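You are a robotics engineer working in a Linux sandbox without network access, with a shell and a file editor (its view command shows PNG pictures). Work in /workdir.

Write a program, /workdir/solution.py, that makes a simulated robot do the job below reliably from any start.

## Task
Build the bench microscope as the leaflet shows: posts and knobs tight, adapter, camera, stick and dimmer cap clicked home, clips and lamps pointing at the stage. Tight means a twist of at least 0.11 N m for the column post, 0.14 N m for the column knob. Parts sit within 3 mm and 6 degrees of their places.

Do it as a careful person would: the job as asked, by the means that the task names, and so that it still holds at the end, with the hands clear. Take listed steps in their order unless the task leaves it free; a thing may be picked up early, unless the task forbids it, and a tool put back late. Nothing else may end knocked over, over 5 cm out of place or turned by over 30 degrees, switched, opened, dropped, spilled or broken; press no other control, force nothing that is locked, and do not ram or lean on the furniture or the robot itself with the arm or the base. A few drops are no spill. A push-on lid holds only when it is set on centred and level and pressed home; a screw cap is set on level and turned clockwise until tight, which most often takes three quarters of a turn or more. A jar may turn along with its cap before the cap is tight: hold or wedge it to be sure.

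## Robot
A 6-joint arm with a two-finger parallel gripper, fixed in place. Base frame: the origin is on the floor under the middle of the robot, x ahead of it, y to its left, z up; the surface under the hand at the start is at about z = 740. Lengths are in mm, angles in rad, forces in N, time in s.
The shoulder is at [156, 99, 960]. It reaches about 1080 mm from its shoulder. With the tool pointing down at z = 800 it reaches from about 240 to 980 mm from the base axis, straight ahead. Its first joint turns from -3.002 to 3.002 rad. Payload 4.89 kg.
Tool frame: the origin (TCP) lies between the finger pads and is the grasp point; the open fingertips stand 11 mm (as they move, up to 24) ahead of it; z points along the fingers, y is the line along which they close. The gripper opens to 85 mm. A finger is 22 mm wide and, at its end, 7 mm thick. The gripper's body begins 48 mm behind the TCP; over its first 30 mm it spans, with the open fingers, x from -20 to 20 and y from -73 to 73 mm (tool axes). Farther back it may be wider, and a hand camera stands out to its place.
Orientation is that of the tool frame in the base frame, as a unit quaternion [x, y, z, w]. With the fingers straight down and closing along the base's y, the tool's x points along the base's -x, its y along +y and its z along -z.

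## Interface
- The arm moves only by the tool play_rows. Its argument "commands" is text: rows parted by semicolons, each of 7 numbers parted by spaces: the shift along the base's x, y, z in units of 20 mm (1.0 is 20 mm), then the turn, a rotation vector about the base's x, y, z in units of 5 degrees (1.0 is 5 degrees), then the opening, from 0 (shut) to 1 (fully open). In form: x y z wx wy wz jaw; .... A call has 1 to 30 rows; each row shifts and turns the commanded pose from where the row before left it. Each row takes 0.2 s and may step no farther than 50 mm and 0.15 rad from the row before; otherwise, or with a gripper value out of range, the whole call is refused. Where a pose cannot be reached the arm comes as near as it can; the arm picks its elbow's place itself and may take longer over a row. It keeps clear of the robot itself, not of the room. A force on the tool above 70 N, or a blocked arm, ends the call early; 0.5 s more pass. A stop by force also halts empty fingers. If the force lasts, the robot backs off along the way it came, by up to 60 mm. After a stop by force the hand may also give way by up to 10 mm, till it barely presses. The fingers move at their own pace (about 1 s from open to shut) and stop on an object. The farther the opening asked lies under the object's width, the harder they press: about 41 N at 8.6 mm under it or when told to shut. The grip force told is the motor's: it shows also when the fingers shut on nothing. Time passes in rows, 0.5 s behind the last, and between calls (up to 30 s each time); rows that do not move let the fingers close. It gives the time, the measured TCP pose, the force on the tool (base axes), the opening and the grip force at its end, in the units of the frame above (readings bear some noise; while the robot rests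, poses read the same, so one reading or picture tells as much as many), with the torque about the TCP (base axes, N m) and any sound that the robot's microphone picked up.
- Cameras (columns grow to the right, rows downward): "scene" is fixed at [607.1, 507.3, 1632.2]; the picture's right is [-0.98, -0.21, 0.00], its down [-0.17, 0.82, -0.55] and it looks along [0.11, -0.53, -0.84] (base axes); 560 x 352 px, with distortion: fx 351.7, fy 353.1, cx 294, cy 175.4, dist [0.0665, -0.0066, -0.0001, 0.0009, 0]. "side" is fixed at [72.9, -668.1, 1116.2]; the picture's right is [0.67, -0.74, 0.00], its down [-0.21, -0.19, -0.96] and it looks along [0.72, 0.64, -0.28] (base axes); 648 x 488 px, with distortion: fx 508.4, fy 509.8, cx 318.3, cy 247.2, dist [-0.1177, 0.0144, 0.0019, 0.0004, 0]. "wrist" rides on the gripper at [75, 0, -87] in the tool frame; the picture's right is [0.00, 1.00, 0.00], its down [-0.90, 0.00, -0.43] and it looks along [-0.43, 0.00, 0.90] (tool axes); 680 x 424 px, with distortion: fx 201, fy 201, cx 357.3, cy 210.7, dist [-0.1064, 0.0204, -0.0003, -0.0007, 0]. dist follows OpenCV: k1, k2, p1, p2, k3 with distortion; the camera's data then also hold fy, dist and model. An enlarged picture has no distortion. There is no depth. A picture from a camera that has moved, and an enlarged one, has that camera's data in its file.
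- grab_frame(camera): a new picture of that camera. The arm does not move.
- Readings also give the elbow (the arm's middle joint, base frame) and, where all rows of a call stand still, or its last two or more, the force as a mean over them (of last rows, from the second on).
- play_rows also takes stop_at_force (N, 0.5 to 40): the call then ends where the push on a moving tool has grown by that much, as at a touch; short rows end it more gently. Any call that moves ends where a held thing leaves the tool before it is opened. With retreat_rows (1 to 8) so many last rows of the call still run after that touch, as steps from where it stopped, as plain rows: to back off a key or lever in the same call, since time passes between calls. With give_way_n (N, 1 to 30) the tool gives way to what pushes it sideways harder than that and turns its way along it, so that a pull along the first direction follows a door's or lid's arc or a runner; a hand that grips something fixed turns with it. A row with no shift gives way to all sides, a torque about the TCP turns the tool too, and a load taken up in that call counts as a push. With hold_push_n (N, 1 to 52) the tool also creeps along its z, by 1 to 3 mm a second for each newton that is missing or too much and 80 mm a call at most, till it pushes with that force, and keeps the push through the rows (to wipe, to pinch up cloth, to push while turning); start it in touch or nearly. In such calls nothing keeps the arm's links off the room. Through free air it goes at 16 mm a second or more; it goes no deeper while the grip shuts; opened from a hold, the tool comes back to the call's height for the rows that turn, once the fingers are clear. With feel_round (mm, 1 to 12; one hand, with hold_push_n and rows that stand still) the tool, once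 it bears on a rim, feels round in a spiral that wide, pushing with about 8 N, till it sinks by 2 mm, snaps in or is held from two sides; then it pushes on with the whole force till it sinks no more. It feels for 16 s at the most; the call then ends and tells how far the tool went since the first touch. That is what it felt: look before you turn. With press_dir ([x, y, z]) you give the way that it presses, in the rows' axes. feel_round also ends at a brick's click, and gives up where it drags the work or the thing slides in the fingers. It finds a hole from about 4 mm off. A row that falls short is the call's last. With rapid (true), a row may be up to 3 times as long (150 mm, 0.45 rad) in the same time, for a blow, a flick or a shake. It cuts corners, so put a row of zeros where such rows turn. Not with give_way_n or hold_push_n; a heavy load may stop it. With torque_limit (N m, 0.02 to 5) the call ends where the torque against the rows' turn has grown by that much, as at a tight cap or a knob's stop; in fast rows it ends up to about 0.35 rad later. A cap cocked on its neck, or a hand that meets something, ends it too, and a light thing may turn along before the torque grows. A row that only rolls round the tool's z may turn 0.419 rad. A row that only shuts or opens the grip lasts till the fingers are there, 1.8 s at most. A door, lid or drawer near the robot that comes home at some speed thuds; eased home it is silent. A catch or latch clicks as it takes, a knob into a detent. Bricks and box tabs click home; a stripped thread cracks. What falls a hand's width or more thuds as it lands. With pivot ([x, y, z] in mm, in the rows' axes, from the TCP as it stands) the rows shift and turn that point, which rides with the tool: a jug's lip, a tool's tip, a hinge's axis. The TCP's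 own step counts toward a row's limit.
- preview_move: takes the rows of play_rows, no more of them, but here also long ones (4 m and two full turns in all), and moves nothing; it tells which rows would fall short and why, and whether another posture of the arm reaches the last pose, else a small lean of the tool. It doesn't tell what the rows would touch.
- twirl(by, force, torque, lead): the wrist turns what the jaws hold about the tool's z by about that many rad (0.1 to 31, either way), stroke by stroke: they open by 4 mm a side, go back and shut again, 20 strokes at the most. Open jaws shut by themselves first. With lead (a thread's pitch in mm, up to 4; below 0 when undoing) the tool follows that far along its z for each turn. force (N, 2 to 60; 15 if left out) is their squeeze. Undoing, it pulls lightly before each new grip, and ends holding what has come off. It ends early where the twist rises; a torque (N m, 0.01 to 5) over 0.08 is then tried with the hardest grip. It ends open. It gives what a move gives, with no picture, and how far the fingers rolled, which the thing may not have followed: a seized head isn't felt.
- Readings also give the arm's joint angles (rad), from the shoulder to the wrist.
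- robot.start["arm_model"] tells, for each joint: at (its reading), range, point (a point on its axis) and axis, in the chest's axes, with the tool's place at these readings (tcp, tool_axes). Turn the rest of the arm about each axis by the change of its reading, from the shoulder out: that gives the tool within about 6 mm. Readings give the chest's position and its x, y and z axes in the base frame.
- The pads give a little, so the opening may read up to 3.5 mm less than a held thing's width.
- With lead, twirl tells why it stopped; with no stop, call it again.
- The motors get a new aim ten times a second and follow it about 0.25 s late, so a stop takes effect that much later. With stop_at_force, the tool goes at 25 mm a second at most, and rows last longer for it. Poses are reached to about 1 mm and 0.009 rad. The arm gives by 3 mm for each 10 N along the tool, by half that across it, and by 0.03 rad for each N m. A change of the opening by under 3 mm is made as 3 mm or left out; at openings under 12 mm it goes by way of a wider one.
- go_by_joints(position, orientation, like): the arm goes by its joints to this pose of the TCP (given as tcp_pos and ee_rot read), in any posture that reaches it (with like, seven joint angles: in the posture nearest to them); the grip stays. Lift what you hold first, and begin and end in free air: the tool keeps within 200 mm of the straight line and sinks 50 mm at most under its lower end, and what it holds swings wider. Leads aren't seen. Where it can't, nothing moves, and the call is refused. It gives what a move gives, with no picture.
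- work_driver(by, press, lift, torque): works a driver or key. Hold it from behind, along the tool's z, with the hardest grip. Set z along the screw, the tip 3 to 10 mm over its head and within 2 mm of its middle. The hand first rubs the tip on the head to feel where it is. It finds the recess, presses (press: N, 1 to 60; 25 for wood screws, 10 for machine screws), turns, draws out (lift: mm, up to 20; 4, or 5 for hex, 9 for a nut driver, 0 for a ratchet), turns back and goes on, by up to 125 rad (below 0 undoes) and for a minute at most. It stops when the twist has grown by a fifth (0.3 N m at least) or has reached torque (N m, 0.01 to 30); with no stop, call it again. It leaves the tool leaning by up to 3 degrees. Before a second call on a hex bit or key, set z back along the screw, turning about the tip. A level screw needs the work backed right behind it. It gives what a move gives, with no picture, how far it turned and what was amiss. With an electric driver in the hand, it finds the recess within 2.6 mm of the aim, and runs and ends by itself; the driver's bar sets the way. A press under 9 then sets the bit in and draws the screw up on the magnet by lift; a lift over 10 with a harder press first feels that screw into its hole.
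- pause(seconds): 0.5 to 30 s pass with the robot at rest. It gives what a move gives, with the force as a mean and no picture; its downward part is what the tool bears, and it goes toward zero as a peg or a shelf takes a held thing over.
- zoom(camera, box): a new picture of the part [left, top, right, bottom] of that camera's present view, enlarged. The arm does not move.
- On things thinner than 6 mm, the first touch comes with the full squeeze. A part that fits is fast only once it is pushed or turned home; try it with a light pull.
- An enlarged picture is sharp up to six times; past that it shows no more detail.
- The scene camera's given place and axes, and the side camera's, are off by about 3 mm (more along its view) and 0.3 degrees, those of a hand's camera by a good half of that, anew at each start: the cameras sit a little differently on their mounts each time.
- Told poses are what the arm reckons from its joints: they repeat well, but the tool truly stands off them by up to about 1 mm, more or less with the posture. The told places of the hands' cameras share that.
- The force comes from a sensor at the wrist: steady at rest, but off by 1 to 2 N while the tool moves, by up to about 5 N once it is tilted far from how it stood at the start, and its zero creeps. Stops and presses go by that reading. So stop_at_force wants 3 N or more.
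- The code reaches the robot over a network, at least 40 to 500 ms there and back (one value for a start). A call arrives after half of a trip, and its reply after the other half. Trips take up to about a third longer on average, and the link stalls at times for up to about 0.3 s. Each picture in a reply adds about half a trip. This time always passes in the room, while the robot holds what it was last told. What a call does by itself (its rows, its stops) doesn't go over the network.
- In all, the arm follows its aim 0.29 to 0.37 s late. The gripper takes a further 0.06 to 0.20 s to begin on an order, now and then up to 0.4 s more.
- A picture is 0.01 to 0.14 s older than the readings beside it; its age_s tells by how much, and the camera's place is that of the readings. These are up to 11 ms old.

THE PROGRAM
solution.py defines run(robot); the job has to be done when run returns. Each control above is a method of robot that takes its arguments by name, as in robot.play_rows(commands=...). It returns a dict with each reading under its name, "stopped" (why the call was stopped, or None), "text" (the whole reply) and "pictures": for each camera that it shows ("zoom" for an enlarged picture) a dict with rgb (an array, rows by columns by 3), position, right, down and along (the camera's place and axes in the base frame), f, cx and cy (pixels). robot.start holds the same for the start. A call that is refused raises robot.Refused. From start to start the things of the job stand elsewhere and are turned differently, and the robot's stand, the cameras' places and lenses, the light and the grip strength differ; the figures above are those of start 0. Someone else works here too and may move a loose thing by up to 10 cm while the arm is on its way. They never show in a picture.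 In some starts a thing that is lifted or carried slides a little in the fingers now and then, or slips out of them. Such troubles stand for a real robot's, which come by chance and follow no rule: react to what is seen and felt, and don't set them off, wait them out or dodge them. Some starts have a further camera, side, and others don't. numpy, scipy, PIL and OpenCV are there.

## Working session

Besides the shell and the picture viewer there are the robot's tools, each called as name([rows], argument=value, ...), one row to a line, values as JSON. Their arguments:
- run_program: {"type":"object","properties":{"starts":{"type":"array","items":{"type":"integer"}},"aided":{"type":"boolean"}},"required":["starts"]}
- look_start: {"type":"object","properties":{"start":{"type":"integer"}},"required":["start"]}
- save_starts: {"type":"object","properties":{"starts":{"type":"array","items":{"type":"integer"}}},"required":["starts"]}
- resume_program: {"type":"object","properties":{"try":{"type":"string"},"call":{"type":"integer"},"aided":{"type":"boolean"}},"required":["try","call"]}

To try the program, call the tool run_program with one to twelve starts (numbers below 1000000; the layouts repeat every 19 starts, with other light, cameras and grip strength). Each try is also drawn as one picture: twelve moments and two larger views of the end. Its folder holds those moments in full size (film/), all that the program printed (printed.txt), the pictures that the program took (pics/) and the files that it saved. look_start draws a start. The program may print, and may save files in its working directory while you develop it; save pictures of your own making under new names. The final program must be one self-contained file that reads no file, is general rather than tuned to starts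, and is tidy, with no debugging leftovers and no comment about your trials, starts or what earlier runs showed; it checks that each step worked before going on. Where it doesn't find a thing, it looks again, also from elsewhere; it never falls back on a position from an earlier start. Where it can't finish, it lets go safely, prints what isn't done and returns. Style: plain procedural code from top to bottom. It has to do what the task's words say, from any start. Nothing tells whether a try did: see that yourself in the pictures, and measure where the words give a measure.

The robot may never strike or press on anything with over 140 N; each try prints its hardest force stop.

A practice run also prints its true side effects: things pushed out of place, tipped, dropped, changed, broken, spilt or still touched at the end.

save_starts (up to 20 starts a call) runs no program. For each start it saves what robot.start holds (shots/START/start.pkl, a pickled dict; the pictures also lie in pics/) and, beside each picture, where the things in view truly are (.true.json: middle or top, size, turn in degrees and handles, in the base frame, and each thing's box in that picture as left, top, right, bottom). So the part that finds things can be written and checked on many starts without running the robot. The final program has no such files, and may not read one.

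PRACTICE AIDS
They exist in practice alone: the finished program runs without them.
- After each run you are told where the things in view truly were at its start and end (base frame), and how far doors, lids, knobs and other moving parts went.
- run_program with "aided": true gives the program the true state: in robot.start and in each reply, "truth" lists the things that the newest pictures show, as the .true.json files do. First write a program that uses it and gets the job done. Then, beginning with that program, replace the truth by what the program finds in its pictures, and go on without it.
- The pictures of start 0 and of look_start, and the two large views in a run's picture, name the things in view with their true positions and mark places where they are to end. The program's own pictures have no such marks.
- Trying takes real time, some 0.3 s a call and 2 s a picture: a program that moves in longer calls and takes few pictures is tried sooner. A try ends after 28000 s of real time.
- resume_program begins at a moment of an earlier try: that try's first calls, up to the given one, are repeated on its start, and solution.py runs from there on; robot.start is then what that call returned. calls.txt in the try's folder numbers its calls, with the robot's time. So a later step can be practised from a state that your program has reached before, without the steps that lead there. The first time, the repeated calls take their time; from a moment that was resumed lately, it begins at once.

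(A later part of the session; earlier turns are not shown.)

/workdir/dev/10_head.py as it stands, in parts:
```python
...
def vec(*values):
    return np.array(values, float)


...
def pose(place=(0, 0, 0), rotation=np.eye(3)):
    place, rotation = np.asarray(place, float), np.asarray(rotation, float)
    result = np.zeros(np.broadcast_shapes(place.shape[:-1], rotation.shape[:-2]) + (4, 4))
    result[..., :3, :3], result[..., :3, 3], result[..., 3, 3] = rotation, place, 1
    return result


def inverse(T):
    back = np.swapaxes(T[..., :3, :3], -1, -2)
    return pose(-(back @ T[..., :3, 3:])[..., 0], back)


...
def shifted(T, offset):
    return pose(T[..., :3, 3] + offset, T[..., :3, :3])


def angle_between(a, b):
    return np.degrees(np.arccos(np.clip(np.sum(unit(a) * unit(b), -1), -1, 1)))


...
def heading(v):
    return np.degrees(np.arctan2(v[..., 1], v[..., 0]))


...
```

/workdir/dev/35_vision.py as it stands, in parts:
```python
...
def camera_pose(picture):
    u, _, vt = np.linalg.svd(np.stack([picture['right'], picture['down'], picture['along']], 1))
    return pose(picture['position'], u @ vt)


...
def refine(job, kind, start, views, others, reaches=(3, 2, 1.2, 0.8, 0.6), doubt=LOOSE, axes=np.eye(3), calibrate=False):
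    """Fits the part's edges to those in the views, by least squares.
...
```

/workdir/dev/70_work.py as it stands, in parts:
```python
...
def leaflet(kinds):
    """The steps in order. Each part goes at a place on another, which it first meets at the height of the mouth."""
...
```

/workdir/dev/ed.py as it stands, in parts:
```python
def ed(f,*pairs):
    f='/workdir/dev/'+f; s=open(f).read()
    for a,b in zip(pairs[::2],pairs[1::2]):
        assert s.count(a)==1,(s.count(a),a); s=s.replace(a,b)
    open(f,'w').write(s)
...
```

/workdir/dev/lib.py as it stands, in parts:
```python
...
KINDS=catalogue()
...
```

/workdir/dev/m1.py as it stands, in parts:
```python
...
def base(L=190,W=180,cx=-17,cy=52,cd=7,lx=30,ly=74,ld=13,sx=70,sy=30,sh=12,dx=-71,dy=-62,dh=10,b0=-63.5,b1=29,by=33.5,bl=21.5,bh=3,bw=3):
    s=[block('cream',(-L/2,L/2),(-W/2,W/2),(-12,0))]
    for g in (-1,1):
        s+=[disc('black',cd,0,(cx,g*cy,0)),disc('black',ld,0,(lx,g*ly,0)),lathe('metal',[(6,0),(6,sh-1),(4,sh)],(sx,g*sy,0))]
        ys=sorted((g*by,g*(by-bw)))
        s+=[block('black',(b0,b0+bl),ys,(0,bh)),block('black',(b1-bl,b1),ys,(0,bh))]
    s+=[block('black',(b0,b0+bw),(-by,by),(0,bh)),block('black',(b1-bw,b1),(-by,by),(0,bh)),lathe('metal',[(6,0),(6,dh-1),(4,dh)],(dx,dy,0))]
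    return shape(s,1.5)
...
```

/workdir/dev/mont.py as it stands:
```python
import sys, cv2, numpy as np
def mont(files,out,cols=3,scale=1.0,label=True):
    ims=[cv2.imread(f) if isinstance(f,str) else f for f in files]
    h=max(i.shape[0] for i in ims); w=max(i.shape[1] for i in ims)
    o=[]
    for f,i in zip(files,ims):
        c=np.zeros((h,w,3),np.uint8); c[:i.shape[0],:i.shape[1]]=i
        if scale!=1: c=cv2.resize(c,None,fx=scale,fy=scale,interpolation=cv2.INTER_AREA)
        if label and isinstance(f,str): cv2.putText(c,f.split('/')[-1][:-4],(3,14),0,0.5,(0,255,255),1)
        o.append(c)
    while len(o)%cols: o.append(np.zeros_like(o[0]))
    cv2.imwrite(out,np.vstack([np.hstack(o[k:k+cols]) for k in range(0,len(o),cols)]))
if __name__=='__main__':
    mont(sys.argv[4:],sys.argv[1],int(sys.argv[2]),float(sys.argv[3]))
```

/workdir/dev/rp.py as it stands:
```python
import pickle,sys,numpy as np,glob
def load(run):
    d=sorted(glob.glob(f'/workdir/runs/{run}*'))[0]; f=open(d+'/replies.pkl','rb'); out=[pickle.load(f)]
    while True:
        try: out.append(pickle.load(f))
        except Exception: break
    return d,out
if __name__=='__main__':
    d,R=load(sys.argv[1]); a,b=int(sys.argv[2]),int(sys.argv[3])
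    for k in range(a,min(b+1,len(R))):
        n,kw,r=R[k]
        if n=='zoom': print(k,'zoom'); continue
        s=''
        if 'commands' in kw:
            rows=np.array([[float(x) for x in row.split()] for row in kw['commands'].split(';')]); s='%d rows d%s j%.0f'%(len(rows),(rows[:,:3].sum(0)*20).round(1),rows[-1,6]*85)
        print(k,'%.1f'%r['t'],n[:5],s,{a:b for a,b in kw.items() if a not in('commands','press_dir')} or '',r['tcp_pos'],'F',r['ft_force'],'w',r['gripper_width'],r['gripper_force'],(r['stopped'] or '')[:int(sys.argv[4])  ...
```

```bash
cd /workdir/dev; cat 70_work.py
```

```text
# ---------------------------------------------------------------- the leaflet

def leaflet(kinds):
    """The steps in order. Each part goes at a place on another, which it first meets at the height of the mouth."""
    steps = []

    def add(name, on, at, mouth, yaw=0, twist=0, clicks=False, swivels=False, sag=0):
        steps.append(Record(kind=kinds[name], on=kinds[on], at=at, mouth=mouth, yaw=yaw, twist=twist, clicks=clicks,
                            swivels=swivels, sag=sag, part=None, fast=False, done=False))

    add('dimmer cap', 'base', SHAFT, 10, clicks=True)
    add('stage plate', 'base', STAGE, 2)
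    for at in CLIP_HOLES:
        add('stage clip', 'base', at - 10 * Z, 10, heading(STAGE - at), swivels=True)
    for at in STUDS:
        add('column post', 'base', at, 12, twist=0.16)
    for at in STUDS:
        add('spacer tube', 'base', at, 93)
    for at in LAMP_HOLES:
        add('side lamp', 'base', at - 11 * Z, 11, heading(STAGE - at), swivels=True)
    add('lens arm', 'base', sum(STUDS) / 2 + 74 * Z, 19, sag=4)
    for at in STUDS:
        add('column knob', 'base', at + 94 * Z, 11, twist=0.2)
    add('ring light', 'lens arm', ARM_RING, 20)
    add('zoom lens', 'ring light', -13 * Z, 45)
    add('adapter', 'zoom lens', 77 * Z, 10, clicks=True)
    add('camera', 'adapter', 14.6 * Z, 7, clicks=True)
    add('monitor', 'lens arm', ARM_SLOT, 14)
    add('stick', 'camera', 35.2 * Z, 6.5, clicks=True)
    return steps


def support_of(job, step):
    return next(thing for thing in job.things if thing.kind is step.on)


def goal_of(job, step):
    support = support_of(job, step)
    bearing = heading((support if support.kind.period else job.base).pose[:3, 0])
    return pose(apply(support.pose, step.at), turn(Z, bearing + step.yaw))


def misfit(job, step, place):
    """How far a pose is from the step's goal: sideways (beyond the support's play) and upward in mm, in tilt and in turn."""
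    off = inverse(goal_of(job, step)) @ place
    if step.kind.reversible and off[2, 2] < 0:
        off = off @ pose(2 * step.kind.middle, turn(X, 180))
    yaw = wrapped(heading(off[:3, 0]), step.kind.period) if step.kind.period else 0
    aside = max(np.linalg.norm(off[:2, 3]) - 2 * (step.on is not job.base.kind), 0)
    return aside, off[2, 3], angle_between(off[:3, 2], Z), yaw


def engaged(job, step, place):
    """Whether a part at this pose has entered its place."""
    aside, up, tilt, yaw = misfit(job, step, place)
    return aside < 3 and -3 < up < max(step.mouth - 2, 1.5) and tilt < 9 + step.sag and (step.swivels or abs(yaw) < 9)


def at_home(job, step, place, slack):
    """Whether a part at this pose is in its place, within a share of what is allowed."""
    if step.twist or step.clicks:
        return step.fast and engaged(job, step, place)
    aside, up, tilt, yaw = misfit(job, step, place)
    return math.hypot(aside, up) < 3 * slack and max(tilt - step.sag, abs(yaw)) < 6 * slack


# ---------------------------------------------------------------- handling parts

ATTEMPTS = 20


def pick(job, thing, plan):
    """Takes hold of a part, after a last look that it is still there."""
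    hover(job, plan.place @ plan.grasp)
    view = picture_of(job, middle_of(thing), 1.2 * thing.kind.radius)
    seen = refine(job, thing.kind, plan.place, [view], others_than(job, thing), (2, 1.5, 1, 0.7), vec(0.8, 0.8, 0.2, 0.5, 0.5, 1))
    if seen.shown > 0.3 and seen.quality < 0.5 * thing.belief:
        raise Mishap(f'the {thing.kind.name} is no longer where it was')
    tool = seen.pose @ plan.grasp
    job.failures.append(tool)
    set_jaw(job, plan.opening)
    if not come_down(job, tool, 8) or lower(job, tool, (0, 2)) > 2:
        job.stale = True
        raise Mishap(f'something is in the way of the fingers at the {thing.kind.name}')
    error = apply(inverse(job.tool), tool[:3, 3]) * (1, 0, 1)
    set_jaw(job, 0)
    if not max(0.3, plan.hold.grip.width - 4) < job.width < plan.hold.grip.width + 2:
        set_jaw(job, plan.opening)
        raise Mishap(f'the fingers did not close on the {thing.kind.name}')
    job.failures.pop()
    job.things.remove(thing)
    job.held, thing.grip, thing.pinch = thing, shifted(inverse(plan.grasp), error), plan.hold.grip
    thing.downs, thing.slid = [-job.tool[2, :3]], False


def between_pads(job, places):
    """Whether the pads would still bear on the held part if it were at these poses."""
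    pinch = job.held.pinch
    touch = apply(inverse(job.tool) @ places, spread(pinch.touch if abs(job.width - pinch.width) < 4 else job.held.kind.points, 100))
    return pad_gap(touch[..., 0], touch[..., 2] - fingertip(job.width)).min(-1) < 0.5


def check_grip(job):
    """Looks how the part sits in the fingers, as it may have slid or swung; tells whether it has."""
    thing, axes = job.held, job.tool[:3, :3]
    kind, place, sway = thing.kind, job.tool @ thing.grip, job.step.swivels * vec(0, 0.4, 0, 1.2, 0.5, 1.2)
    view = picture_of(job, apply(place, kind.middle), kind.radius + 12)
    fit = refine(job, kind, place, [view], [], (1.5, 1.2, 0.8, 0.6), vec(0.4, 0.2, 0.4, 0.3, 1, 0.3) + sway, axes)
    slides = np.vstack([np.outer(np.arange(-6, 40, 1.5), unit(down * (1, 0, 1))) for down in thing.downs + [-axes[2]]])
    swings = pose(12 * Z, turn(Y, np.arange(-30, 31, 2.5))) @ pose(-12 * Z)
    trials = (job.tool @ swings[:, None] @ pose(slides) @ thing.grip).reshape(-1, 4, 4)
    trials = trials[between_pads(job, trials)]
    prepare(view, [])
    trials = distinct(kind, trials[np.argsort(-rate(job, kind, trials, [view], 1.2))[:60]], 2.5, 4)
    fits = [refine(job, kind, trial, [view], [], (2, 1.2, 0.8, 0.6), vec(1, 0.3, 1.5, 0.4, 3, 0.4) + sway, axes) for trial in trials]
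    slipped = max(fits, key=lambda other: other.quality * min(other.shown / 0.3, 1) * between_pads(job, other.pose), default=fit)
    has_slipped = slipped.quality > 1.15 * fit.quality + 0.04 and between_pads(job, slipped.pose)
    thing.grip, thing.slid = inverse(job.tool) @ (slipped if has_slipped else fit).pose, thing.slid or has_slipped
    return thing.slid


def choose_place(job, plan, targets):
    """After a slip: points the plan at a target that the part can reach as it now sits; tells whether there is one."""
    thing, layers = job.held, room(job)
    totals = targets.costs + awkwardness(job, targets.poses @ inverse(thing.grip))
    for t in np.argsort(totals)[:min(np.isfinite(totals).sum(), 60)]:
        leaving = fit_hand(job, layers, thing.kind, targets.poses[t], inverse(thing.grip), job.width + 1)
        if leaving:
            plan.target, plan.release = targets.poses[t], leaving[1]
            return True
    return False


def carry(job, plan, targets, height):
    """Lifts the held part and brings it to a height over its target, watching how it sits."""
    for _ in range(4):
        go(job, line(job.aim, shifted(job.aim, 16 * Z), 4))
        rise(job)
        if check_grip(job):
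            if not choose_place(job, plan, choice_of([plan.target, *targets.poses], np.r_[-1, targets.costs])):
                raise Mishap(f'the {job.held.kind.name} has slid too far in the fingers')
            job.held.slid = False
        hover(job, plan.target @ inverse(job.held.grip))
        free = come_down(job, plan.target @ inverse(job.held.grip), height)
        if not check_grip(job) and free:
            return
    job.failures.append(job.tool)
    job.stale = True
    raise Mishap(f'the {job.held.kind.name} cannot be brought to its place')


def sighted(job, step, target):
    """The target, corrected by a look at what the part goes on, taken as the arm now stands."""
    support, held = support_of(job, step), Record(kind=job.held.kind, pose=job.tool @ job.held.grip)
    view = picture_of(job, apply(support.pose, step.at) + min(step.mouth, 20) * Z, 70 if support.kind.radius > 60 else 35)
    seen = refine(job, support.kind, support.pose, [view], others_than(job, support) + [held], (2, 1.5, 1, 0.7),
                  vec(0.8, 0.8, 0.15, 0.05, 0.05, 0.1))
    return seen.pose @ inverse(support.pose) @ target if seen.edges > 0.3 else target


def push(job, tool, force):
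    """Presses down with a force and eases off again; returns how far the hand then is over a pose."""
    free = job.force[2]
    play(job, [job.aim] * 4, hold_push_n=force, press_dir=[0, 0, -1])
    left = job.tool[2, 3] - tool[2, 3]
    for _ in range(3):
        if job.force[2] > free + 3.5:
            play(job, [shifted(job.aim, 0.38 * (job.force[2] - free) * Z)])
            job.aim = job.tool
    return left


def peck(job, tool, rim, entered):
    """Lifts the held part off the rim and sets it down again at places round about, until it goes in deep enough."""
    near, far = turn(Z, [0, 180, 60, 240, 120, 300]) @ (1.4 * X), turn(Z, np.arange(15, 1815, 150)) @ (2.7 * X)
    for aside in [*near, *far]:
        job.aim, over = job.tool, shifted(tool, aside + (rim + 2.5) * Z)
        down = line(over, shifted(tool, aside + min(entered - 1, rim - 4) * Z), 0.9)
        play(job, [shifted(job.aim, (over - job.aim)[2, 3] * Z), over, over, *down], stop_at_force=7)
        if job.tool[2, 3] - tool[2, 3] < min(entered + 1, rim - 1.5):
            return True
    return False


def sink(job, step, tool):
    """Lets the held part down into its place, with a push where it stops short; tells whether it is safe to let go."""
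    enough = 4.5 if step.twist else -3 if step.clicks else 1.2
    entered = max(step.mouth - 5, 0.68 * step.mouth)
    job.clicked = False
    left = lower(job, tool, (max(step.mouth - 5, 4), 1.2), (4, 3), (-1, 1))
    if left > enough:
        left = push(job, tool, 9)
    if entered < left < step.mouth + 4 and peck(job, tool, left, entered):
        left = lower(job, tool, (4, 2), (-1, 1))
    for force in (20, 28) if step.clicks else (18,):
        if enough < left < entered + 1 and not job.clicked:
            left = push(job, tool, force)
    step.fast = step.clicks and job.clicked
    safe = entered if step.clicks else max(0.45 * step.mouth, 1.4)
    return step.fast or -4 < left < safe and np.linalg.norm(job.tool[:2, 3] - tool[:2, 3]) < 4.5


def screw_home(job, step):
    """Turns the held part until it is tight; tells whether it is."""
    for _ in range(3):
        reply = job.robot.twirl(by=30, torque=step.twist, lead=1)
        note(job, reply)
        job.aim, job.jaw = job.tool, job.width
        if reply['stopped']:
            return 'torque asked for' in reply['text']
    return False


def press_home(job, step, thing):
    """Presses on a push-fit part that is in its place with the shut fingertips, until it clicks."""
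    top = vec(*middle_of(thing)[:2], apply(thing.pose, thing.kind.corners)[:, 2].max())
    tools = pose(top + fingertip(0) * Z, turn(Z, np.arange(-90, 91, 30)) @ DOWN)
    tool = tools[np.argmin(awkwardness(job, tools) + crowding(job, room(job, thing), apply(tools, hand_points(0))))]
    hover(job, tool, 0)
    set_jaw(job, 0)
    if not come_down(job, tool, 5) or abs(lower(job, tool, (-4, 1.2))) > 3:
        raise Mishap(f'the fingertips do not find the top of the {thing.kind.name}')
    job.clicked = False
    for force in (32, 42, 52):
        if not job.clicked:
            push(job, tool, force)
    step.fast = job.clicked or job.tool[2, 3] - tool[2, 3] + misfit(job, step, thing.pose)[1] < 1
    rise(job)


def release(job, place, opening):
    """Opens the fingers, notes where the part was left and draws back."""
    thing, job.held = job.held, None
    thing.pose = place
    job.things.append(thing)
    if job.jaw < opening:
        set_jaw(job, opening)
    go(job, line(job.aim, shifted(job.aim, 12 * Z), 6))
    rise(job)


def finish(job, step, plan):
    """Lets go of a part that has entered its place; one that screws on is first made tight, if it is held from above."""
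    place, grip = job.tool @ job.held.grip, job.held.grip
    if step.twist and angle_between(grip[:3, 2], -Z) < 3 and np.linalg.norm(grip[:2, 3]) < 1.5:
        step.fast = screw_home(job, step)
    release(job, pose(plan.target[:3, 3], place[:3, :3]), plan.release)


def install(job, step, plan):
    """Sets the held part, which hovers over its place, into it; where it does not enter, looks at it anew."""
    for _ in range(3):
        tool = sighted(job, step, plan.target) @ inverse(job.held.grip)
        steer(job, tool, step.mouth + 10, step.mouth + 3)
        if sink(job, step, tool):
            return finish(job, step, plan)
        carry(job, plan, goal_poses(job, step), step.mouth + 18)
    job.failures.append(tool)
    raise Mishap(f'the {step.kind.name} does not go in')


def set_down(job, plan):
    lower(job, plan.target @ inverse(job.held.grip), (6, 4.5), (-4, 1.2))
    release(job, job.tool @ job.held.grip, plan.release)


def move(job, step, thing):
    """Takes a loose part into its place or, if no one grasp does that well, to where it is better to take."""
    targets = goal_poses(job, step)
    plan = direct = plan_move(job, thing, choice_of(levelled(thing.kind, thing.pose)), targets, step)
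    if direct is None or direct.cost > FAIR_GRASP + 2:
        detour = plan_detour(job, step, thing)
        if direct is None or detour and max(detour.cost, detour.onward) < direct.cost - 2:
            plan, targets = detour, spun(thing.kind, waiting_poses(job, thing, 2))
    if plan is None:
        job.failures.append(thing.pose)
        raise Mishap(f'there is no room to take the {thing.kind.name}')
    pick(job, thing, plan)
    carry(job, plan, targets, step.mouth * (plan is direct) + 18)
    install(job, step, plan) if plan is direct else set_down(job, plan)


def adjust(job, step, thing):
    """Takes a part that has entered its place from above, turns it right and brings it home."""
    place, goal = levelled(thing.kind, thing.pose), goal_of(job, step)
    yaw = misfit(job, step, place)[3] * step.swivels
    target = pose((*place[:2, 3], goal[2, 3]), turn(Z, -yaw) @ place[:3, :3])
    plan = plan_move(job, thing, choice_of(place), choice_of(target), step, upright_only=True)
    if plan is None:
        raise Mishap(f'there is no room to take the {thing.kind.name} from above')
    pick(job, thing, plan)
    if abs(yaw) > 2:
        if abs(joints_for(job.arm, job.aim)[0][5] + math.radians(yaw)) > job.arm.ranges[5, 1]:
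            yaw -= math.copysign(360, yaw)
        pivot = pose(apply(job.aim, thing.grip[:3, 3]))
        turns = pose(0.5 * Z, turn(Z, np.linspace(0, -yaw, math.ceil(abs(yaw) / 6) + 1)))
        go(job, pivot @ turns @ inverse(pivot) @ job.aim)
    sink(job, step, target @ inverse(thing.grip))
    finish(job, step, plan)


def let_go(job):
    """After a mishap: sets down what is still held and gets clear."""
    try:
        if job.held:
            rise(job)
            check_grip(job)
            plan = Record(release=min(job.width + 10, 85))
            if not choose_place(job, plan, spun(job.held.kind, waiting_poses(job, job.held, 2))):
                place = job.tool @ job.held.grip
                lowest = apply(place, job.held.kind.corners)[:, 2].min()
                plan.target = shifted(place, free_spots(job, room(job), 1, job.held.kind.radius)[0, :3] - (*apply(place, job.held.kind.weight)[:2], lowest))
            hover(job, plan.target @ inverse(job.held.grip))
            come_down(job, plan.target @ inverse(job.held.grip), 18)
            set_down(job, plan)
    except Mishap:
        if job.held:
            job.held, job.stale = None, True
            lower(job, shifted(job.aim, -300 * Z), (0, 3))
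            set_jaw(job, min(job.width + 10, 85))
    play(job, line(job.aim, raised(job, job.aim, job.aim[2, 3] + max(lift_needed(job, job.aim, round(job.jaw)), 5)), 10))


def complete(job, step):
    """Works at a step until the part is seen to be home; tells whether it is."""
    just_seen = [job.base, *[other.part for other in job.steps if other.done][-1:]]
    job.step, job.failures, thing, slack, pressed = step, [], None, 0.65, False
    for _ in range(ATTEMPTS):
        try:
            if support_of(job, step) not in just_seen:
                just_seen.append(support_of(job, step))
                inspect(job, just_seen[-1], 2)
            thing = locate(job, step, thing)
            if thing is None:
                return False
            if at_home(job, step, thing.pose, slack):
                step.part, step.done = thing, True
                return True
            if not engaged(job, step, thing.pose) or step.mouth < 5 or pressed:
                move(job, step, thing)
                pressed = False
            elif step.clicks:
                press_home(job, step, thing)
                pressed = True
            else:
                slack = 0.9
                adjust(job, step, thing)
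        except Mishap as trouble:
            print(f'{step.kind.name}: {trouble}; trying again')
            just_seen = [job.base]
            let_go(job)
    return False


def begin(robot):
    start, kinds = robot.start, catalogue()
    job = Record(robot=robot, arm=read_arm(start), lens=start['pictures']['wrist'], kinds=kinds, steps=leaflet(kinds), step=None,
                 random=np.random.default_rng(0), mount_error=np.eye(4), table=TABLE_GUESS, slabs=[], things=[], views=[],
                 mirages=[], failures=[], holders=None, held=None, jaw=85, clicked=False, stale=False, room=None,
                 map_middle=vec(650, 0), floor=np.full((2 * MAP_HALF).astype(int), TABLE_GUESS + 130, np.float32))
    note(job, start)
    job.aim, job.mount = job.tool, inverse(job.tool) @ camera_pose(job.lens)
    return job


def run(robot):
    job = begin(robot)
    try:
        learn_bench(job)
        take_stock(job)
        for step in job.steps:
            if not complete(job, step) and step.kind.name not in ('stage clip', 'side lamp', 'dimmer cap', 'monitor'):
                break
    except (Mishap, robot.Refused) as trouble:
        print(f'Stopped: {trouble}')
    let_go(job)
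    missing = [step.kind.name for step in job.steps if not step.done]
    print('Not done: ' + ', '.join(missing) if missing else 'The microscope is built.')
```

```bash
cd /workdir/dev; cat lib.py tail.py t4.py t5.py build.sh ed.py
```

```text
import pickle,sys,time,glob,os
for _f in sorted(glob.glob('/workdir/dev/[0-9][0-9]_*.py')): exec(compile(open(_f).read(),_f,'exec'))
import mont; DBG=0
def show(T): return '%s tilt %.1f yaw %.1f'%(T[:3,3].round(1),angle_between(T[:3,2],Z),heading(T[:3,0]))
KINDS=catalogue()
def mkjob():
    return Record(kinds=KINDS,mount_error=np.eye(4),random=np.random.default_rng(0),things=[],slabs=[],mirages=[],failures=[],step=None,steps=[],room=None,held=None,stands=np.zeros((0,3)),arm=read_arm(pickle.load(open('/workdir/shots/0/start.pkl','rb'))),colours=np.ones((len(STUFFS),32768),np.float32))
def lv(job,path):
    c=pickle.load(open(path,'rb')); job.tool=pose(c['tcp'],c['R']); job.width=c['w']; v=view_of(job,c); v.name=path; return v
def draw(v,things,centre=None,half=150,scale=2,gamma=0.7):
    im=cv2.resize(v.image[:,:,::-1],None,fx=scale,fy=scale,interpolation=cv2.INTER_CUBIC); im=(255*(im/255.)**gamma).astype(np.uint8)
    for t in things:
        uv=(project(v,apply(t.pose,outline(t.kind,apply(inverse(t.pose),v.pose[:3,3]),500)[:,:3]))[0]+0.5)*scale-0.5
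        for a in uv:
            if abs(a).max()<5000: cv2.circle(im,(int(a[0]*16),int(a[1]*16)),9,(255,0,255),-1,cv2.LINE_AA,4)
    if centre is not None:
        c=(project(v,centre)[0]*scale).clip(-500,3000).astype(int)
        im=cv2.copyMakeBorder(im,1000,3000,1000,3000,0)[c[1]+1000-half:c[1]+1000+half,c[0]+1000-half:c[0]+1000+half].copy()
    return im
NAMES={'small monitor':'monitor','mount adapter':'adapter'}
def layout(i,which='lr'):
    job=mkjob(); job.base,job.mount_error=pickle.load(open('/workdir/dev/cal.pkl','rb'))[i]
    job.truth=pickle.load(open(f'/workdir/data/{i}/truth.pkl','rb'))[1]
    job.views=[lv(job,f'/workdir/data/{i}/{c}{k}.pkl') for k in range(8) for c in which]
    P=grid(job.base[:3,3]+vec(15,0,-18),140,330,8); P=P[np.abs(P[:,1]-job.base[1,3])>100]; px=[]
    for v in job.views:
        uv=project(v,P[in_sight(v,P,[])])[0].astype(int); px.append(v.image[uv[:,1],uv[:,0]])
    job.mat=np.median(np.vstack(px),0); job.colours=colour_table(job.mat); job.base=Record(kind=KINDS['base'],pose=job.base); job.things=[job.base]; job.slabs=[Record(kind=KINDS['mat'],pose=job.base.pose@pose((15,0,-18))),job.base]; job.table=job.base.pose[2,3]-26; job.map_middle=job.base.pose[:2,3]
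    return job
def versus(job,f):
    ts=[t for t in job.truth if NAMES.get(t['name'],t['name'])==f.kind.name]
    if not ts: return None
    c=apply(f.pose,f.kind.middle); t=min(ts,key=lambda t:np.linalg.norm(c-t['centre']))
    tl=angle_between(f.pose[:3,2],Z)
    return np.linalg.norm(c-t['centre']),abs(tl-t['tilt']) if f.kind.name!='spacer tube' else min(abs(tl-t['tilt']),abs(180-tl-t['tilt']))
def gt(i): return [Record(kind=KINDS[n],pose=T) for n,T in pickle.load(open(f'/workdir/data/{i}/gt.pkl','rb'))]
def crops(job,t,n=4,half=110,scale=1.6,things=None):
    c=apply(t.pose,t.kind.middle); vs=[v for v in job.views if in_picture(v,project(v,c)[0],10)]
    vs=sorted(vs,key=lambda v:-project(v,c)[1])[:n]
    ims=[draw(v,things or [t],c,half,half/t.kind.radius/project(v,c)[1]*0.8) for v in vs]
    return ims+[np.zeros((2*half,2*half,3),np.uint8)]*(n-len(ims))
import rp
def runview(job,d,R,k):
    r=R[k][2]; p=dict(r['pictures']['zoom']); p['rgb']=cv2.imread(sorted(glob.glob(d+'/pics/*_zoom.png'),key=lambda f:int(f.split('/')[-1].split('_')[0]))[sum(x[0]=='zoom' for x in R[1:k])])[:,:,::-1].copy()
    j=k
    while R[j][0]=='zoom': j-=1
    r=R[j][2]; job.tool=pose(r['tcp_pos'],Rotation.from_quat(r['ee_rot']).as_matrix()); job.width=r['gripper_width']; v=view_of(job,p); v.k=k; return v
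def fromrun(run,n=1):
    d,R=rp.load(run); job=mkjob(); s=pickle.load(open(f'{d}/stock{n}.pkl','rb')); job.mount_error=s['mount']; job.d,job.R=d,R
    job.slabs=[Record(kind=KINDS['mat'],pose=s['slabs'][0]),Record(kind=KINDS['base'],pose=s['slabs'][1])]; job.base=job.slabs[1]
    job.table=job.base.pose[2,3]-26; job.map_middle=job.base.pose[:2,3]; job.floor=s['floor'].astype(np.float32); job.steps=leaflet(KINDS)
    job.zooms=[k for k in range(1,len(R)) if R[k][0]=='zoom']
    job.views=[runview(job,d,R,k) for k in job.zooms[s['pics']-s.get('views',24):s['pics']]]
    job.found=[Record(kind=KINDS[a],pose=T,belief=b) for a,T,b in s['things'][1:] if a in KINDS]; job.things=[job.base]
    around = apply(job.base.pose, grid(-BASE_OVER_MAT * Z, 130, 300, 8))
    pixels = [view.image[tuple(project(view, around[in_sight(view, around, job.things)])[0].astype(int).T[::-1])] for view in job.views]
    if pixels: job.mat=np.median(np.vstack(pixels), 0); job.colours = colour_table(job.mat)
    else: job.colours=pickle.load(open(sorted(glob.glob(d+'/state*.pkl'))[0],'rb'))['colours'].astype(np.float32)
    job.lens=R[0]['pictures']['wrist']; job.mount=inverse(pose(R[0]['tcp_pos'],Rotation.from_quat(R[0]['ee_rot']).as_matrix()))@camera_pose(job.lens); job.width=85
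    return job
def heightpic(job,h,things=()):
    im=cv2.applyColorMap(((h-job.table).clip(0,100)/100)**0.6*255*1.0 if 0 else (((h-job.table).clip(0,100)/100)**0.6*255).astype(np.uint8),cv2.COLORMAP_TURBO)
    for t in things: im.reshape(-1,3)[map_cells(job,apply(t.pose,t.kind.points))]=255
    return im[::-1,::-1].copy()
def atstep(run,k):
    """job as at the beginning of step k, with helper job.pic(n)"""
    d,R=rp.load(run); job=mkjob(); s=pickle.load(open('%s/state%02d.pkl'%(d,k),'rb')); job.d,job.R=d,R
    job.things=[Record(kind=KINDS[n],pose=T,belief=b) for n,T,b in s['things']]; job.base=job.things[0]
    job.slabs=[Record(kind=KINDS['mat'],pose=s['slabs'][0]),job.base]; job.mount_error=s['mount']; job.floor=s['floor'].astype(np.float32); job.colours=s['colours'].astype(np.float32)
    job.table=job.base.pose[2,3]-26; job.map_middle=job.base.pose[:2,3]; job.steps=leaflet(KINDS); job.step=job.steps[k]
    for st,p in zip(job.steps,s['parts']):
        if p is not None: st.part,st.done,st.fast=job.things[p],True,True
    job.zooms=[j for j in range(1,len(R)) if R[j][0]=='zoom']; job.pic=lambda n: runview(job,d,R,job.zooms[n-1])
    job.lens=R[0]['pictures']['wrist']; job.mount=inverse(pose(R[0]['tcp_pos'],Rotation.from_quat(R[0]['ee_rot']).as_matrix()))@camera_pose(job.lens); job.width=85
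    job.rel=lambda T:'(%.1f %.1f %.1f t%.1f y%.0f)'%(*(T[:3,3]-job.base.pose[:3,3]),angle_between(T[:3,2],Z),heading(T[:3,0]))
    return job


# ======== development harness ========
import os, pickle, time, traceback, resource, glob
_T0 = time.time()
_LOG = open('log.txt', 'w'); _S = Record(t=0, job=None, n=0, pics=0)
_print = print
def L(*a): _print('%4.0f c%d p%d' % (_S.t, _S.n, _S.pics), *a, file=_LOG, flush=True)
class _Abort(BaseException): pass
class _Skip(BaseException): pass
_LIM = dict(zip(('real', 'mishaps'), map(float, open('/workdir/dev/limits.txt').read().split())))
def print(*a):
    L('PRINT', *a); _print(*a); _S.mishaps = getattr(_S, 'mishaps', 0) + ('trying again' in str(a))
    if _S.mishaps > _LIM['mishaps']: _S.mishaps = 0; raise _Skip()
def rel(T):
    b = getattr(_S.job, 'base', None); p = T[:3, 3] - (b.pose[:3, 3] if b else 0)
    return '(%.1f %.1f %.1f t%.0f y%.0f)' % (*p, angle_between(T[:3, 2], Z), heading(T[:3, 0]))
class _Proxy:
    def __init__(s, robot): s.robot = robot; s.start = robot.start; s.Refused = robot.Refused; s.f = open('replies.pkl', 'wb'); pickle.dump({k: v for k, v in robot.start.items()}, s.f)
    def __getattr__(s, name):
        def call(**kw):
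            if _S.n > 1 and time.time() - _S.t0 > _LIM['real']: raise _Abort('out of real time')
            if _S.n == 1: _S.t0 = time.time()
            r = getattr(s.robot, name)(**kw); _S.t = r.get('t', _S.t); _S.n += 1; _S.pics += name == 'zoom'
            c = dict(r); c['pictures'] = {k: {a: b for a, b in v.items() if a != 'rgb'} for k, v in r.get('pictures', {}).items()}
            pickle.dump((name, kw, c), s.f); s.f.flush()
            if name != 'zoom' and (r['stopped'] or name == 'twirl' or 'hold_push_n' in kw or r.get('heard')):
                L('   ', name, {k: v for k, v in kw.items() if k not in ('commands', 'press_dir')}, (np.array(r['tcp_pos']) - _S.job.base.pose[:3, 3]).round(1) if hasattr(_S.job, 'base') else r['tcp_pos'], 'F', r['ft_force'], 'w', r['gripper_width'], (r['stopped'] or '')[:90].replace('the force on the tool changed by as much as was asked', 'TOUCH')[:60], [r[k] for k in ('heard', 'fingers rolled', 'the tool went since the first touch') if k in r])
            return r
        return call
def _wrap(name, before=None, after=None):
    f = globals()[name]
    def g(*a, **k):
        x = before(*a, **k) if before else None; t = time.process_time()
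        r = f(*a, **k)
        if after: after(r, x, time.process_time() - t, *a, **k)
        return r
    globals()[name] = g
def _save(job):
    _S.k = getattr(_S, 'k', 0) + 1
    pickle.dump(dict(things=[(t.kind.name, t.pose, getattr(t, 'belief', 0)) for t in job.things], slabs=[t.pose for t in job.slabs], mount=job.mount_error, floor=job.floor.astype(np.float16), pics=_S.pics, views=len(job.views)), open('stock%d.pkl' % _S.k, 'wb'))
_fits = []
_wrap('begin', after=lambda r, *a: setattr(_S, 'job', r))
_wrap('refine', after=lambda r, *a, **k: _fits.append(r) or _fits.__delitem__(slice(0, -8)))
_wrap('find_base', after=lambda r, x, c, job: L('base', r.pose[:3, 3].round(1), '%.2f' % r.belief))
_wrap('calibrate', after=lambda r, x, c, job, *a: L('cal', ['%.2f' % f.edges for f in _fits[-4:]], job.base.pose[:3, 3].round(1), job.mount_error[:3, 3].round(1)))
_wrap('take_stock', after=lambda r, x, c, job, *a: (_save(job), L('STOCK cpu %.0f' % c, ' '.join('%s:%.2f' % (t.kind.name.split()[-1], t.belief) for t in job.things[2:]), 'MISSING', [n for n, k in list(job.kinds.items())[3:] if sum(t.kind is k for t in job.things) < k.count])))
def _state(job, step):
    k = job.steps.index(step)
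    pickle.dump(dict(k=k, call=_S.n, things=[(t.kind.name, t.pose, getattr(t, 'belief', 0)) for t in job.things], slabs=[t.pose for t in job.slabs], mount=job.mount_error, floor=job.floor.astype(np.float16), colours=job.colours.astype(np.float16),
                     parts=[job.things.index(s.part) if s.done else None for s in job.steps]), open('state%02d.pkl' % k, 'wb'))
    L('== STEP', k, step.kind.name, 'cpu %.0f real %.0f mem %d' % (time.process_time(), time.time() - _T0, resource.getrusage(0).ru_maxrss / 1024))
_complete = complete
def complete(job, step):
    _state(job, step); _S.mishaps = 0
    try: return _complete(job, step)
    except _Skip: L('SKIPPED'); let_go(job); return False
_wrap('inspect', before=lambda job, t, *a: t.pose, after=lambda r, x, c, job, t, *a: L('inspect' if t.kind is job.step.kind else 'support', r, '%.2f' % t.belief, rel(t.pose), 'moved %.1f' % np.linalg.norm(middle_of(t) - apply(x, t.kind.middle)), 'misfit %.1f %.1f %.1f %.1f' % misfit(job, job.step, t.pose) if misfit(job, job.step, t.pose)[0] < 15 and t.kind is job.step.kind else ''))
_wrap('plan_move', after=lambda r, x, c, *a, **k: L('plan %.1fs' % c, r and 'cost %.1f w%d lean %d open %d/%d tilt %.0f/%.0f at %s to %s' % (r.cost, r.hold.grip.width, r.hold.lean, r.opening, r.release, angle_between((r.place @ r.grasp)[:3, 2], -Z), angle_between((r.target @ r.grasp)[:3, 2], -Z), r.grasp[:3, 3].round(1), rel(r.target))))
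_wrap('pick', after=lambda r, x, c, job, t, plan: L('picked w %.1f last look q%.2f s%.2f' % (job.width, _fits[-1].quality, _fits[-1].shown), (_fits[-1].pose - plan.place)[:3, 3].round(1), 'err', (t.grip - inverse(plan.grasp))[:3, 3].round(1)))
_wrap('check_grip', before=lambda job: job.held.grip, after=lambda r, x, c, job: L('grip', 'SLIP' if r else 'ok', 'w %.1f' % job.width, ' '.join('%.2f' % f.quality for f in _fits[-5:]), (apply(job.held.grip, job.held.kind.middle) - apply(x, job.held.kind.middle)).round(1), np.degrees(Rotation.from_matrix(job.held.grip[:3, :3] @ x[:3, :3].T).as_rotvec()).round(1)))
_wrap('sighted', after=lambda r, x, c, job, step, target: L('sighted e%.2f s%.2f' % (_fits[-1].edges, _fits[-1].shown), (r - target)[:3, 3].round(1)))
_wrap('sink', after=lambda r, x, c, job, step, tool: L('sink', r, 'off', (job.tool - tool)[:3, 3].round(1), 'F', job.force))
_wrap('press_home', after=lambda r, x, c, job, step, t: L('pressed', step.fast))
_run = run
def _resume(robot):
    d, k, last = open('/workdir/dev/resume.txt').read().split(); d = '/workdir/runs/' + d
    s = pickle.load(open('%s/state%02d.pkl' % (d, int(k)), 'rb')); now = robot.start
    robot.start = pickle.load(open(d + '/replies.pkl', 'rb')); robot.f.seek(0); robot.f.truncate(); pickle.dump(robot.start, robot.f); job = begin(robot); robot.start = now
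    job.things = [Record(kind=job.kinds[n], pose=T, belief=b) for n, T, b in s['things']]; job.base = job.things[0]
    job.slabs = [Record(kind=job.kinds['mat'], pose=s['slabs'][0]), job.base]; job.mount_error = s['mount']; job.floor = s['floor'].astype(np.float32); job.colours = s['colours'].astype(np.float32)
    job.table = job.base.pose[2, 3] - BASE_OVER_TABLE; job.map_middle = job.base.pose[:2, 3]; job.views = [0]
    for step, p in zip(job.steps, s['parts']):
        if p is not None: step.part, step.done, step.fast = job.things[p], True, True
    note(job, robot.pause(seconds=0.5)); job.aim = job.tool; job.jaw = min(job.width, 85); _save(job)
    for step in job.steps[int(k):int(last) + 1]:
        if not complete(job, step): L('FAILED'); break
    let_go(job); print([step.kind.name for step in job.steps if not step.done])
def run(robot):
    try: (_resume if robot.start.get('t', 0) > 1 else _run)(_Proxy(robot))
    except _Abort as x: L('ABORT', x); _print('test cut short:', x)
    except Exception: L(traceback.format_exc()); _print(traceback.format_exc()[-600:])
    L('END cpu %.0f' % time.process_time())
from t5 import *
def rel(job,T): return '(%.0f %.0f %.0f t%.0f y%.0f)' % (*(T[:3,3]-job.base.pose[:3,3]), angle_between(T[:3, 2], Z), heading(T[:3, 0]))
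def desc(job,r): return r and 'c%.1f w%d l%d o%d/%d t%.0f/%.0f'%(r.cost, r.hold.grip.width, r.hold.lean, r.opening, r.release, angle_between((r.place @ r.grasp)[:3, 2], -Z), angle_between((r.target @ r.grasp)[:3, 2], -Z))
V='-v' in sys.argv; C='-c' in sys.argv
def simulate(i,last=19):
    job=loaded(i); job.views=None
    if i not in RUNS:
        job.things=[job.base]+[g for g in job.gt if g.kind.grips and g.kind.name!='camera']+[t for t in job.things[1:] if not t.kind.grips or t.kind.name=='camera']; job.floor=ground(job,map_points(job,1)).astype(np.float32)
    t00=time.time(); out=[]; job.plans=[]
    for step in job.steps[:last]:
        job.step=step
        used=[s.part for s in job.steps if s.done]; c=[t for t in job.things if t.kind is step.kind and t not in used]
        if not c: out.append('no '+step.kind.name); continue
        thing=max(c,key=lambda t:getattr(t,'belief',0)); t0=time.time(); s=step.kind.name+' '+rel(job,thing.pose); odd=False; goal=goal_of(job,step)
        for k in range(4):
            plan=direct=plan_move(job,thing,choice_of(levelled(thing.kind,thing.pose)),goal_poses(job,step),step)
            if direct is None or direct.cost>FAIR_GRASP+2:
                odd=True; detour=plan_detour(job,step,thing); s+=' | [direct %s]'%(direct and '%.1f'%direct.cost)
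                if direct is None or detour and max(detour.cost,detour.onward)<direct.cost-2: plan=detour
            if plan is None: s+=' NONE'; break
            thing.pose=plan.target; job.plans.append((step,plan))
            if plan is direct:
                s+=' | '+desc(job,plan); odd|=plan.cost>13
                if abs(misfit(job,step,plan.target)[3])>3 or (plan.hold.lean and (step.twist or step.clicks)):
                    yaw=misfit(job,step,plan.target)[3]*step.swivels
                    p2=plan_move(job,thing,choice_of(plan.target),choice_of(pose(plan.target[:3,3],turn(Z,-yaw)@plan.target[:3,:3])),step,True); s+=' | adjust %.0f '%yaw+str(desc(job,p2)); odd|=p2 is None
                break
            s+=' park '+desc(job,plan)+rel(job,plan.target)
        thing.pose=goal; step.part=thing; step.done=True
        if V or odd: out.append(s+' %.0fs'%(time.time()-t0))
    print('L%d %.0fs'%(i,time.time()-t00),*out,sep='\n   ',flush=True); return job
if __name__=='__main__':
    for i in map(int,[a for a in sys.argv[1:] if a[0]!='-']): simulate(i,4 if C else 19)
from lib import *
RUNS={0:'017_start0',1:'013_start1',2:'017_start2',3:'017_start3',4:'013_start4',5:'017_start5',6:'017_start6',7:'017_start7',8:'017_start8',9:'017_start9',10:'017_start10'}
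for _i in range(11,19):
    for _d in sorted(glob.glob('/workdir/runs/018_start%d'%(_i+19))): RUNS[_i]=_d.split('/')[-1]
def compare(job,i):
    line=[]; old=pickle.load(open('/workdir/dev/cal.pkl','rb'))[i][0]; D=job.base.pose@inverse(old)
    for g in gt(i)[1:]:
        g.pose=D@g.pose
        c=[t for t in job.things if t.kind is g.kind]
        if not c: line.append(g.kind.name+' none'); continue
        t=min(c,key=lambda t:np.linalg.norm(middle_of(t)-middle_of(g))); d=np.linalg.norm(middle_of(t)-middle_of(g)); a=angle_between(t.pose[:3,2],g.pose[:3,2])
        if g.kind.reversible: a=min(a,180-a)
        if d>5 or a>20: line.append('%s %.0f %.0f b%.2f @%s'%(g.kind.name,d,a,t.belief,(middle_of(g)-job.base.pose[:3,3]).round()))
    return line
if __name__=='__main__':
  for i in map(int,sys.argv[1:]):
    job=fromrun(RUNS[i]); t0=time.time(); take_stock(job); line=compare(job,i)
    print(i,'%.0fs'%(time.time()-t0),'min %.2f'%min(t.belief for t in job.things[1:] if t.kind.name!='stand'),len(job.things),'; '.join(line),flush=True)
    pickle.dump(([(t.kind.name,t.pose,getattr(t,'belief',1)) for t in job.things],job.floor.astype(np.float16),[t.pose for t in job.slabs]),open(f'/workdir/data/{i}/found2.pkl','wb'))
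def loaded(i):
    if i not in RUNS:
        job=layout(i); f=pickle.load(open(f'/workdir/data/{i}/found.pkl','rb')); job.things=[job.base]+[Record(kind=KINDS[n],pose=T,belief=0.5) for n,T in f[0][1:]]; job.floor=f[1]; job.gt=gt(i)[1:]; job.steps=leaflet(KINDS); job.width=85; return job
    job=fromrun(RUNS[i]); f=pickle.load(open(f'/workdir/data/{i}/found2.pkl','rb'))
    job.things=[job.base]+[Record(kind=KINDS[n],pose=T,belief=b) for n,T,b in f[0][1:]]; job.floor=f[1].astype(np.float32)
    old=pickle.load(open('/workdir/dev/cal.pkl','rb'))[i][0]; D=job.base.pose@inverse(old); job.gt=gt(i)[1:]
    for g in job.gt: g.pose=D@g.pose
    return job
def spot(job,p,r=45,n=4,half=130,things=None):
    c=job.base.pose[:3,3]+p; vs=[v for v in job.views if in_picture(v,project(v,c)[0],10)]
    vs=sorted(vs,key=lambda v:np.linalg.norm(project(v,c)[0]-v.centre))[:n]
    things=[t for t in (things or job.things[1:]) if np.linalg.norm(middle_of(t)-c)<r+60]
    ims=[draw(v,things,c,half,half/r/project(v,c)[1]) for v in vs]
    if ims: cv2.putText(ims[0],str(sum(in_picture(v,project(v,c)[0],10) for v in job.views)),(5,20),0,0.6,(0,255,255),2)
    return np.hstack(ims+[np.zeros((2*half,2*half,3),np.uint8)]*(n-len(ims)))
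#!/bin/bash
cd /workdir/dev; cat [0-9][0-9]_*.py > /workdir/solution.py
[ "$1" = dev ] && cat tail.py >> /workdir/solution.py
[ -n "$2" ] && cat $2 >> /workdir/solution.py
python -m py_compile /workdir/solution.py && rm -rf /workdir/__pycache__; wc -l /workdir/solution.py
def ed(f,*pairs):
    f='/workdir/dev/'+f; s=open(f).read()
    for a,b in zip(pairs[::2],pairs[1::2]):
        assert s.count(a)==1,(s.count(a),a); s=s.replace(a,b)
    open(f,'w').write(s)
def fn(f,name,new):
    import re
    f='/workdir/dev/'+f; s=open(f).read(); m=re.search(r'^def %s\(.*?(?=^\S|\Z)'%name,s.replace('\n\n\n','\n \n\n'),re.S|re.M); assert m,name
    a=s.index('def %s('%name) if s.startswith('def %s('%name) else s.index('\ndef %s('%name)+1
    m=re.search(r'\n(?=[^\s)])',s[a:]); b=a+m.start()+1 if m else len(s)
    tail='\n\n' if s[:b].endswith('\n\n\n') else ''
    open(f,'w').write(s[:a]+(new.strip('\n')+'\n'+tail if new else '')+s[b:])
```

```bash
cd /workdir/dev; export OMP_NUM_THREADS=1 OPENBLAS_NUM_THREADS=1
cat > e.py <<'E'
from ed import *
ed('lib.py',"held=None,stands=np.zeros((0,3)),","held=None,holders=None,",
"    job.lens=R[0]['pictures']['wrist']; job.mount=inverse(pose(R[0]['tcp_pos'],Rotation.from_quat(R[0]['ee_rot']).as_matrix()))@camera_pose(job.lens); job.width=85\n    return job\ndef heightpic",
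"    job.lens=R[0]['pictures']['wrist']; job.mount=inverse(pose(R[0]['tcp_pos'],Rotation.from_quat(R[0]['ee_rot']).as_matrix()))@camera_pose(job.lens); job.width=85\n    job.kit=refine(job, job.kinds['cleaning kit'], shifted(job.slabs[0].pose,-8*Z), job.views, [], (8, 5, 3, 2), vec(8, 8, 0.01, 0.01, 0.01, 1)); job.kit.belief=1\n    job.rel=lambda T:'(%.1f %.1f %.1f t%.1f y%.0f)'%(*(T[:3,3]-job.base.pose[:3,3]),angle_between(T[:3,2],Z),heading(T[:3,0]))\n    return job\ndef heightpic",
"job.steps=leaflet(KINDS); job.step=job.steps[k]\n","job.steps=leaflet(KINDS); job.step=job.steps[k]\n    job.kit=next((t for t in job.things if t.kind.name=='cleaning kit'),None); job.holders=s.get('holders',np.zeros((0,3)))\n")
ed('tail.py',"colours=job.colours.astype(np.float16),","colours=job.colours.astype(np.float16), holders=job.holders,",
"job.views = [0]\n","job.views = [0]; job.kit = job.things[1]; job.holders = s['holders']\n")
E
python e.py && (python t5.py 0 1 2 3 4 5 6 7 8 9 > /tmp/t5a.txt 2>&1 & python t5.py 10 11 12 13 14 15 16 17 18 > /tmp/t5b.txt 2>&1; wait); cat /tmp/t5a.txt /tmp/t5b.txt | cut -c1-400
```

```text
0 31s min 0.50 26 
1 27s min 0.53 26 clip rack 237 6 b0.76 @[141. 310.  -8.]
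2 25s min 0.53 26 
3 27s min 0.39 26 
4 28s min 0.49 26 
5 31s min 0.43 26 camera 7 137 b0.51 @[-154. -209.   -1.]; lamp rack 603 167 b0.57 @[-125.  267.   -3.]
6 27s min 0.54 26 camera 11 141 b0.61 @[-161. -144.   -5.]
7 29s min 0.50 26 camera 8 70 b0.58 @[-147. -127.    0.]; lamp rack 1 174 b0.69 @[ 130. -280.  -11.]
8 37s min 0.49 26 clip rack 570 2 b0.63 @[ 100. -251.   -9.]
9 25s min 0.47 26 clip rack 30 6 b0.74 @[-91. 314. -15.]
10 30s min 0.50 26 
11 27s min 0.52 26 
12 29s min 0.48 26 camera 7 70 b0.57 @[-147. -161.   -2.]; clip rack 1 175 b0.64 @[-94. 285. -12.]
13 37s min 0.51 26 
14 28s min 0.51 25 
15 32s min 0.46 26 
16 39s min 0.44 26 lamp rack 1 175 b0.69 @[ 130. -280.  -11.]; clip rack 30 7 b0.75 @[-124.  281.  -16.]; stage clip 11 12 b0.44 @[-137.  282.   -7.]
17 26s min 0.50 26 clip rack 633 176 b0.67 @[  42. -333.  -13.]
18 27s min 0.54 26 
```

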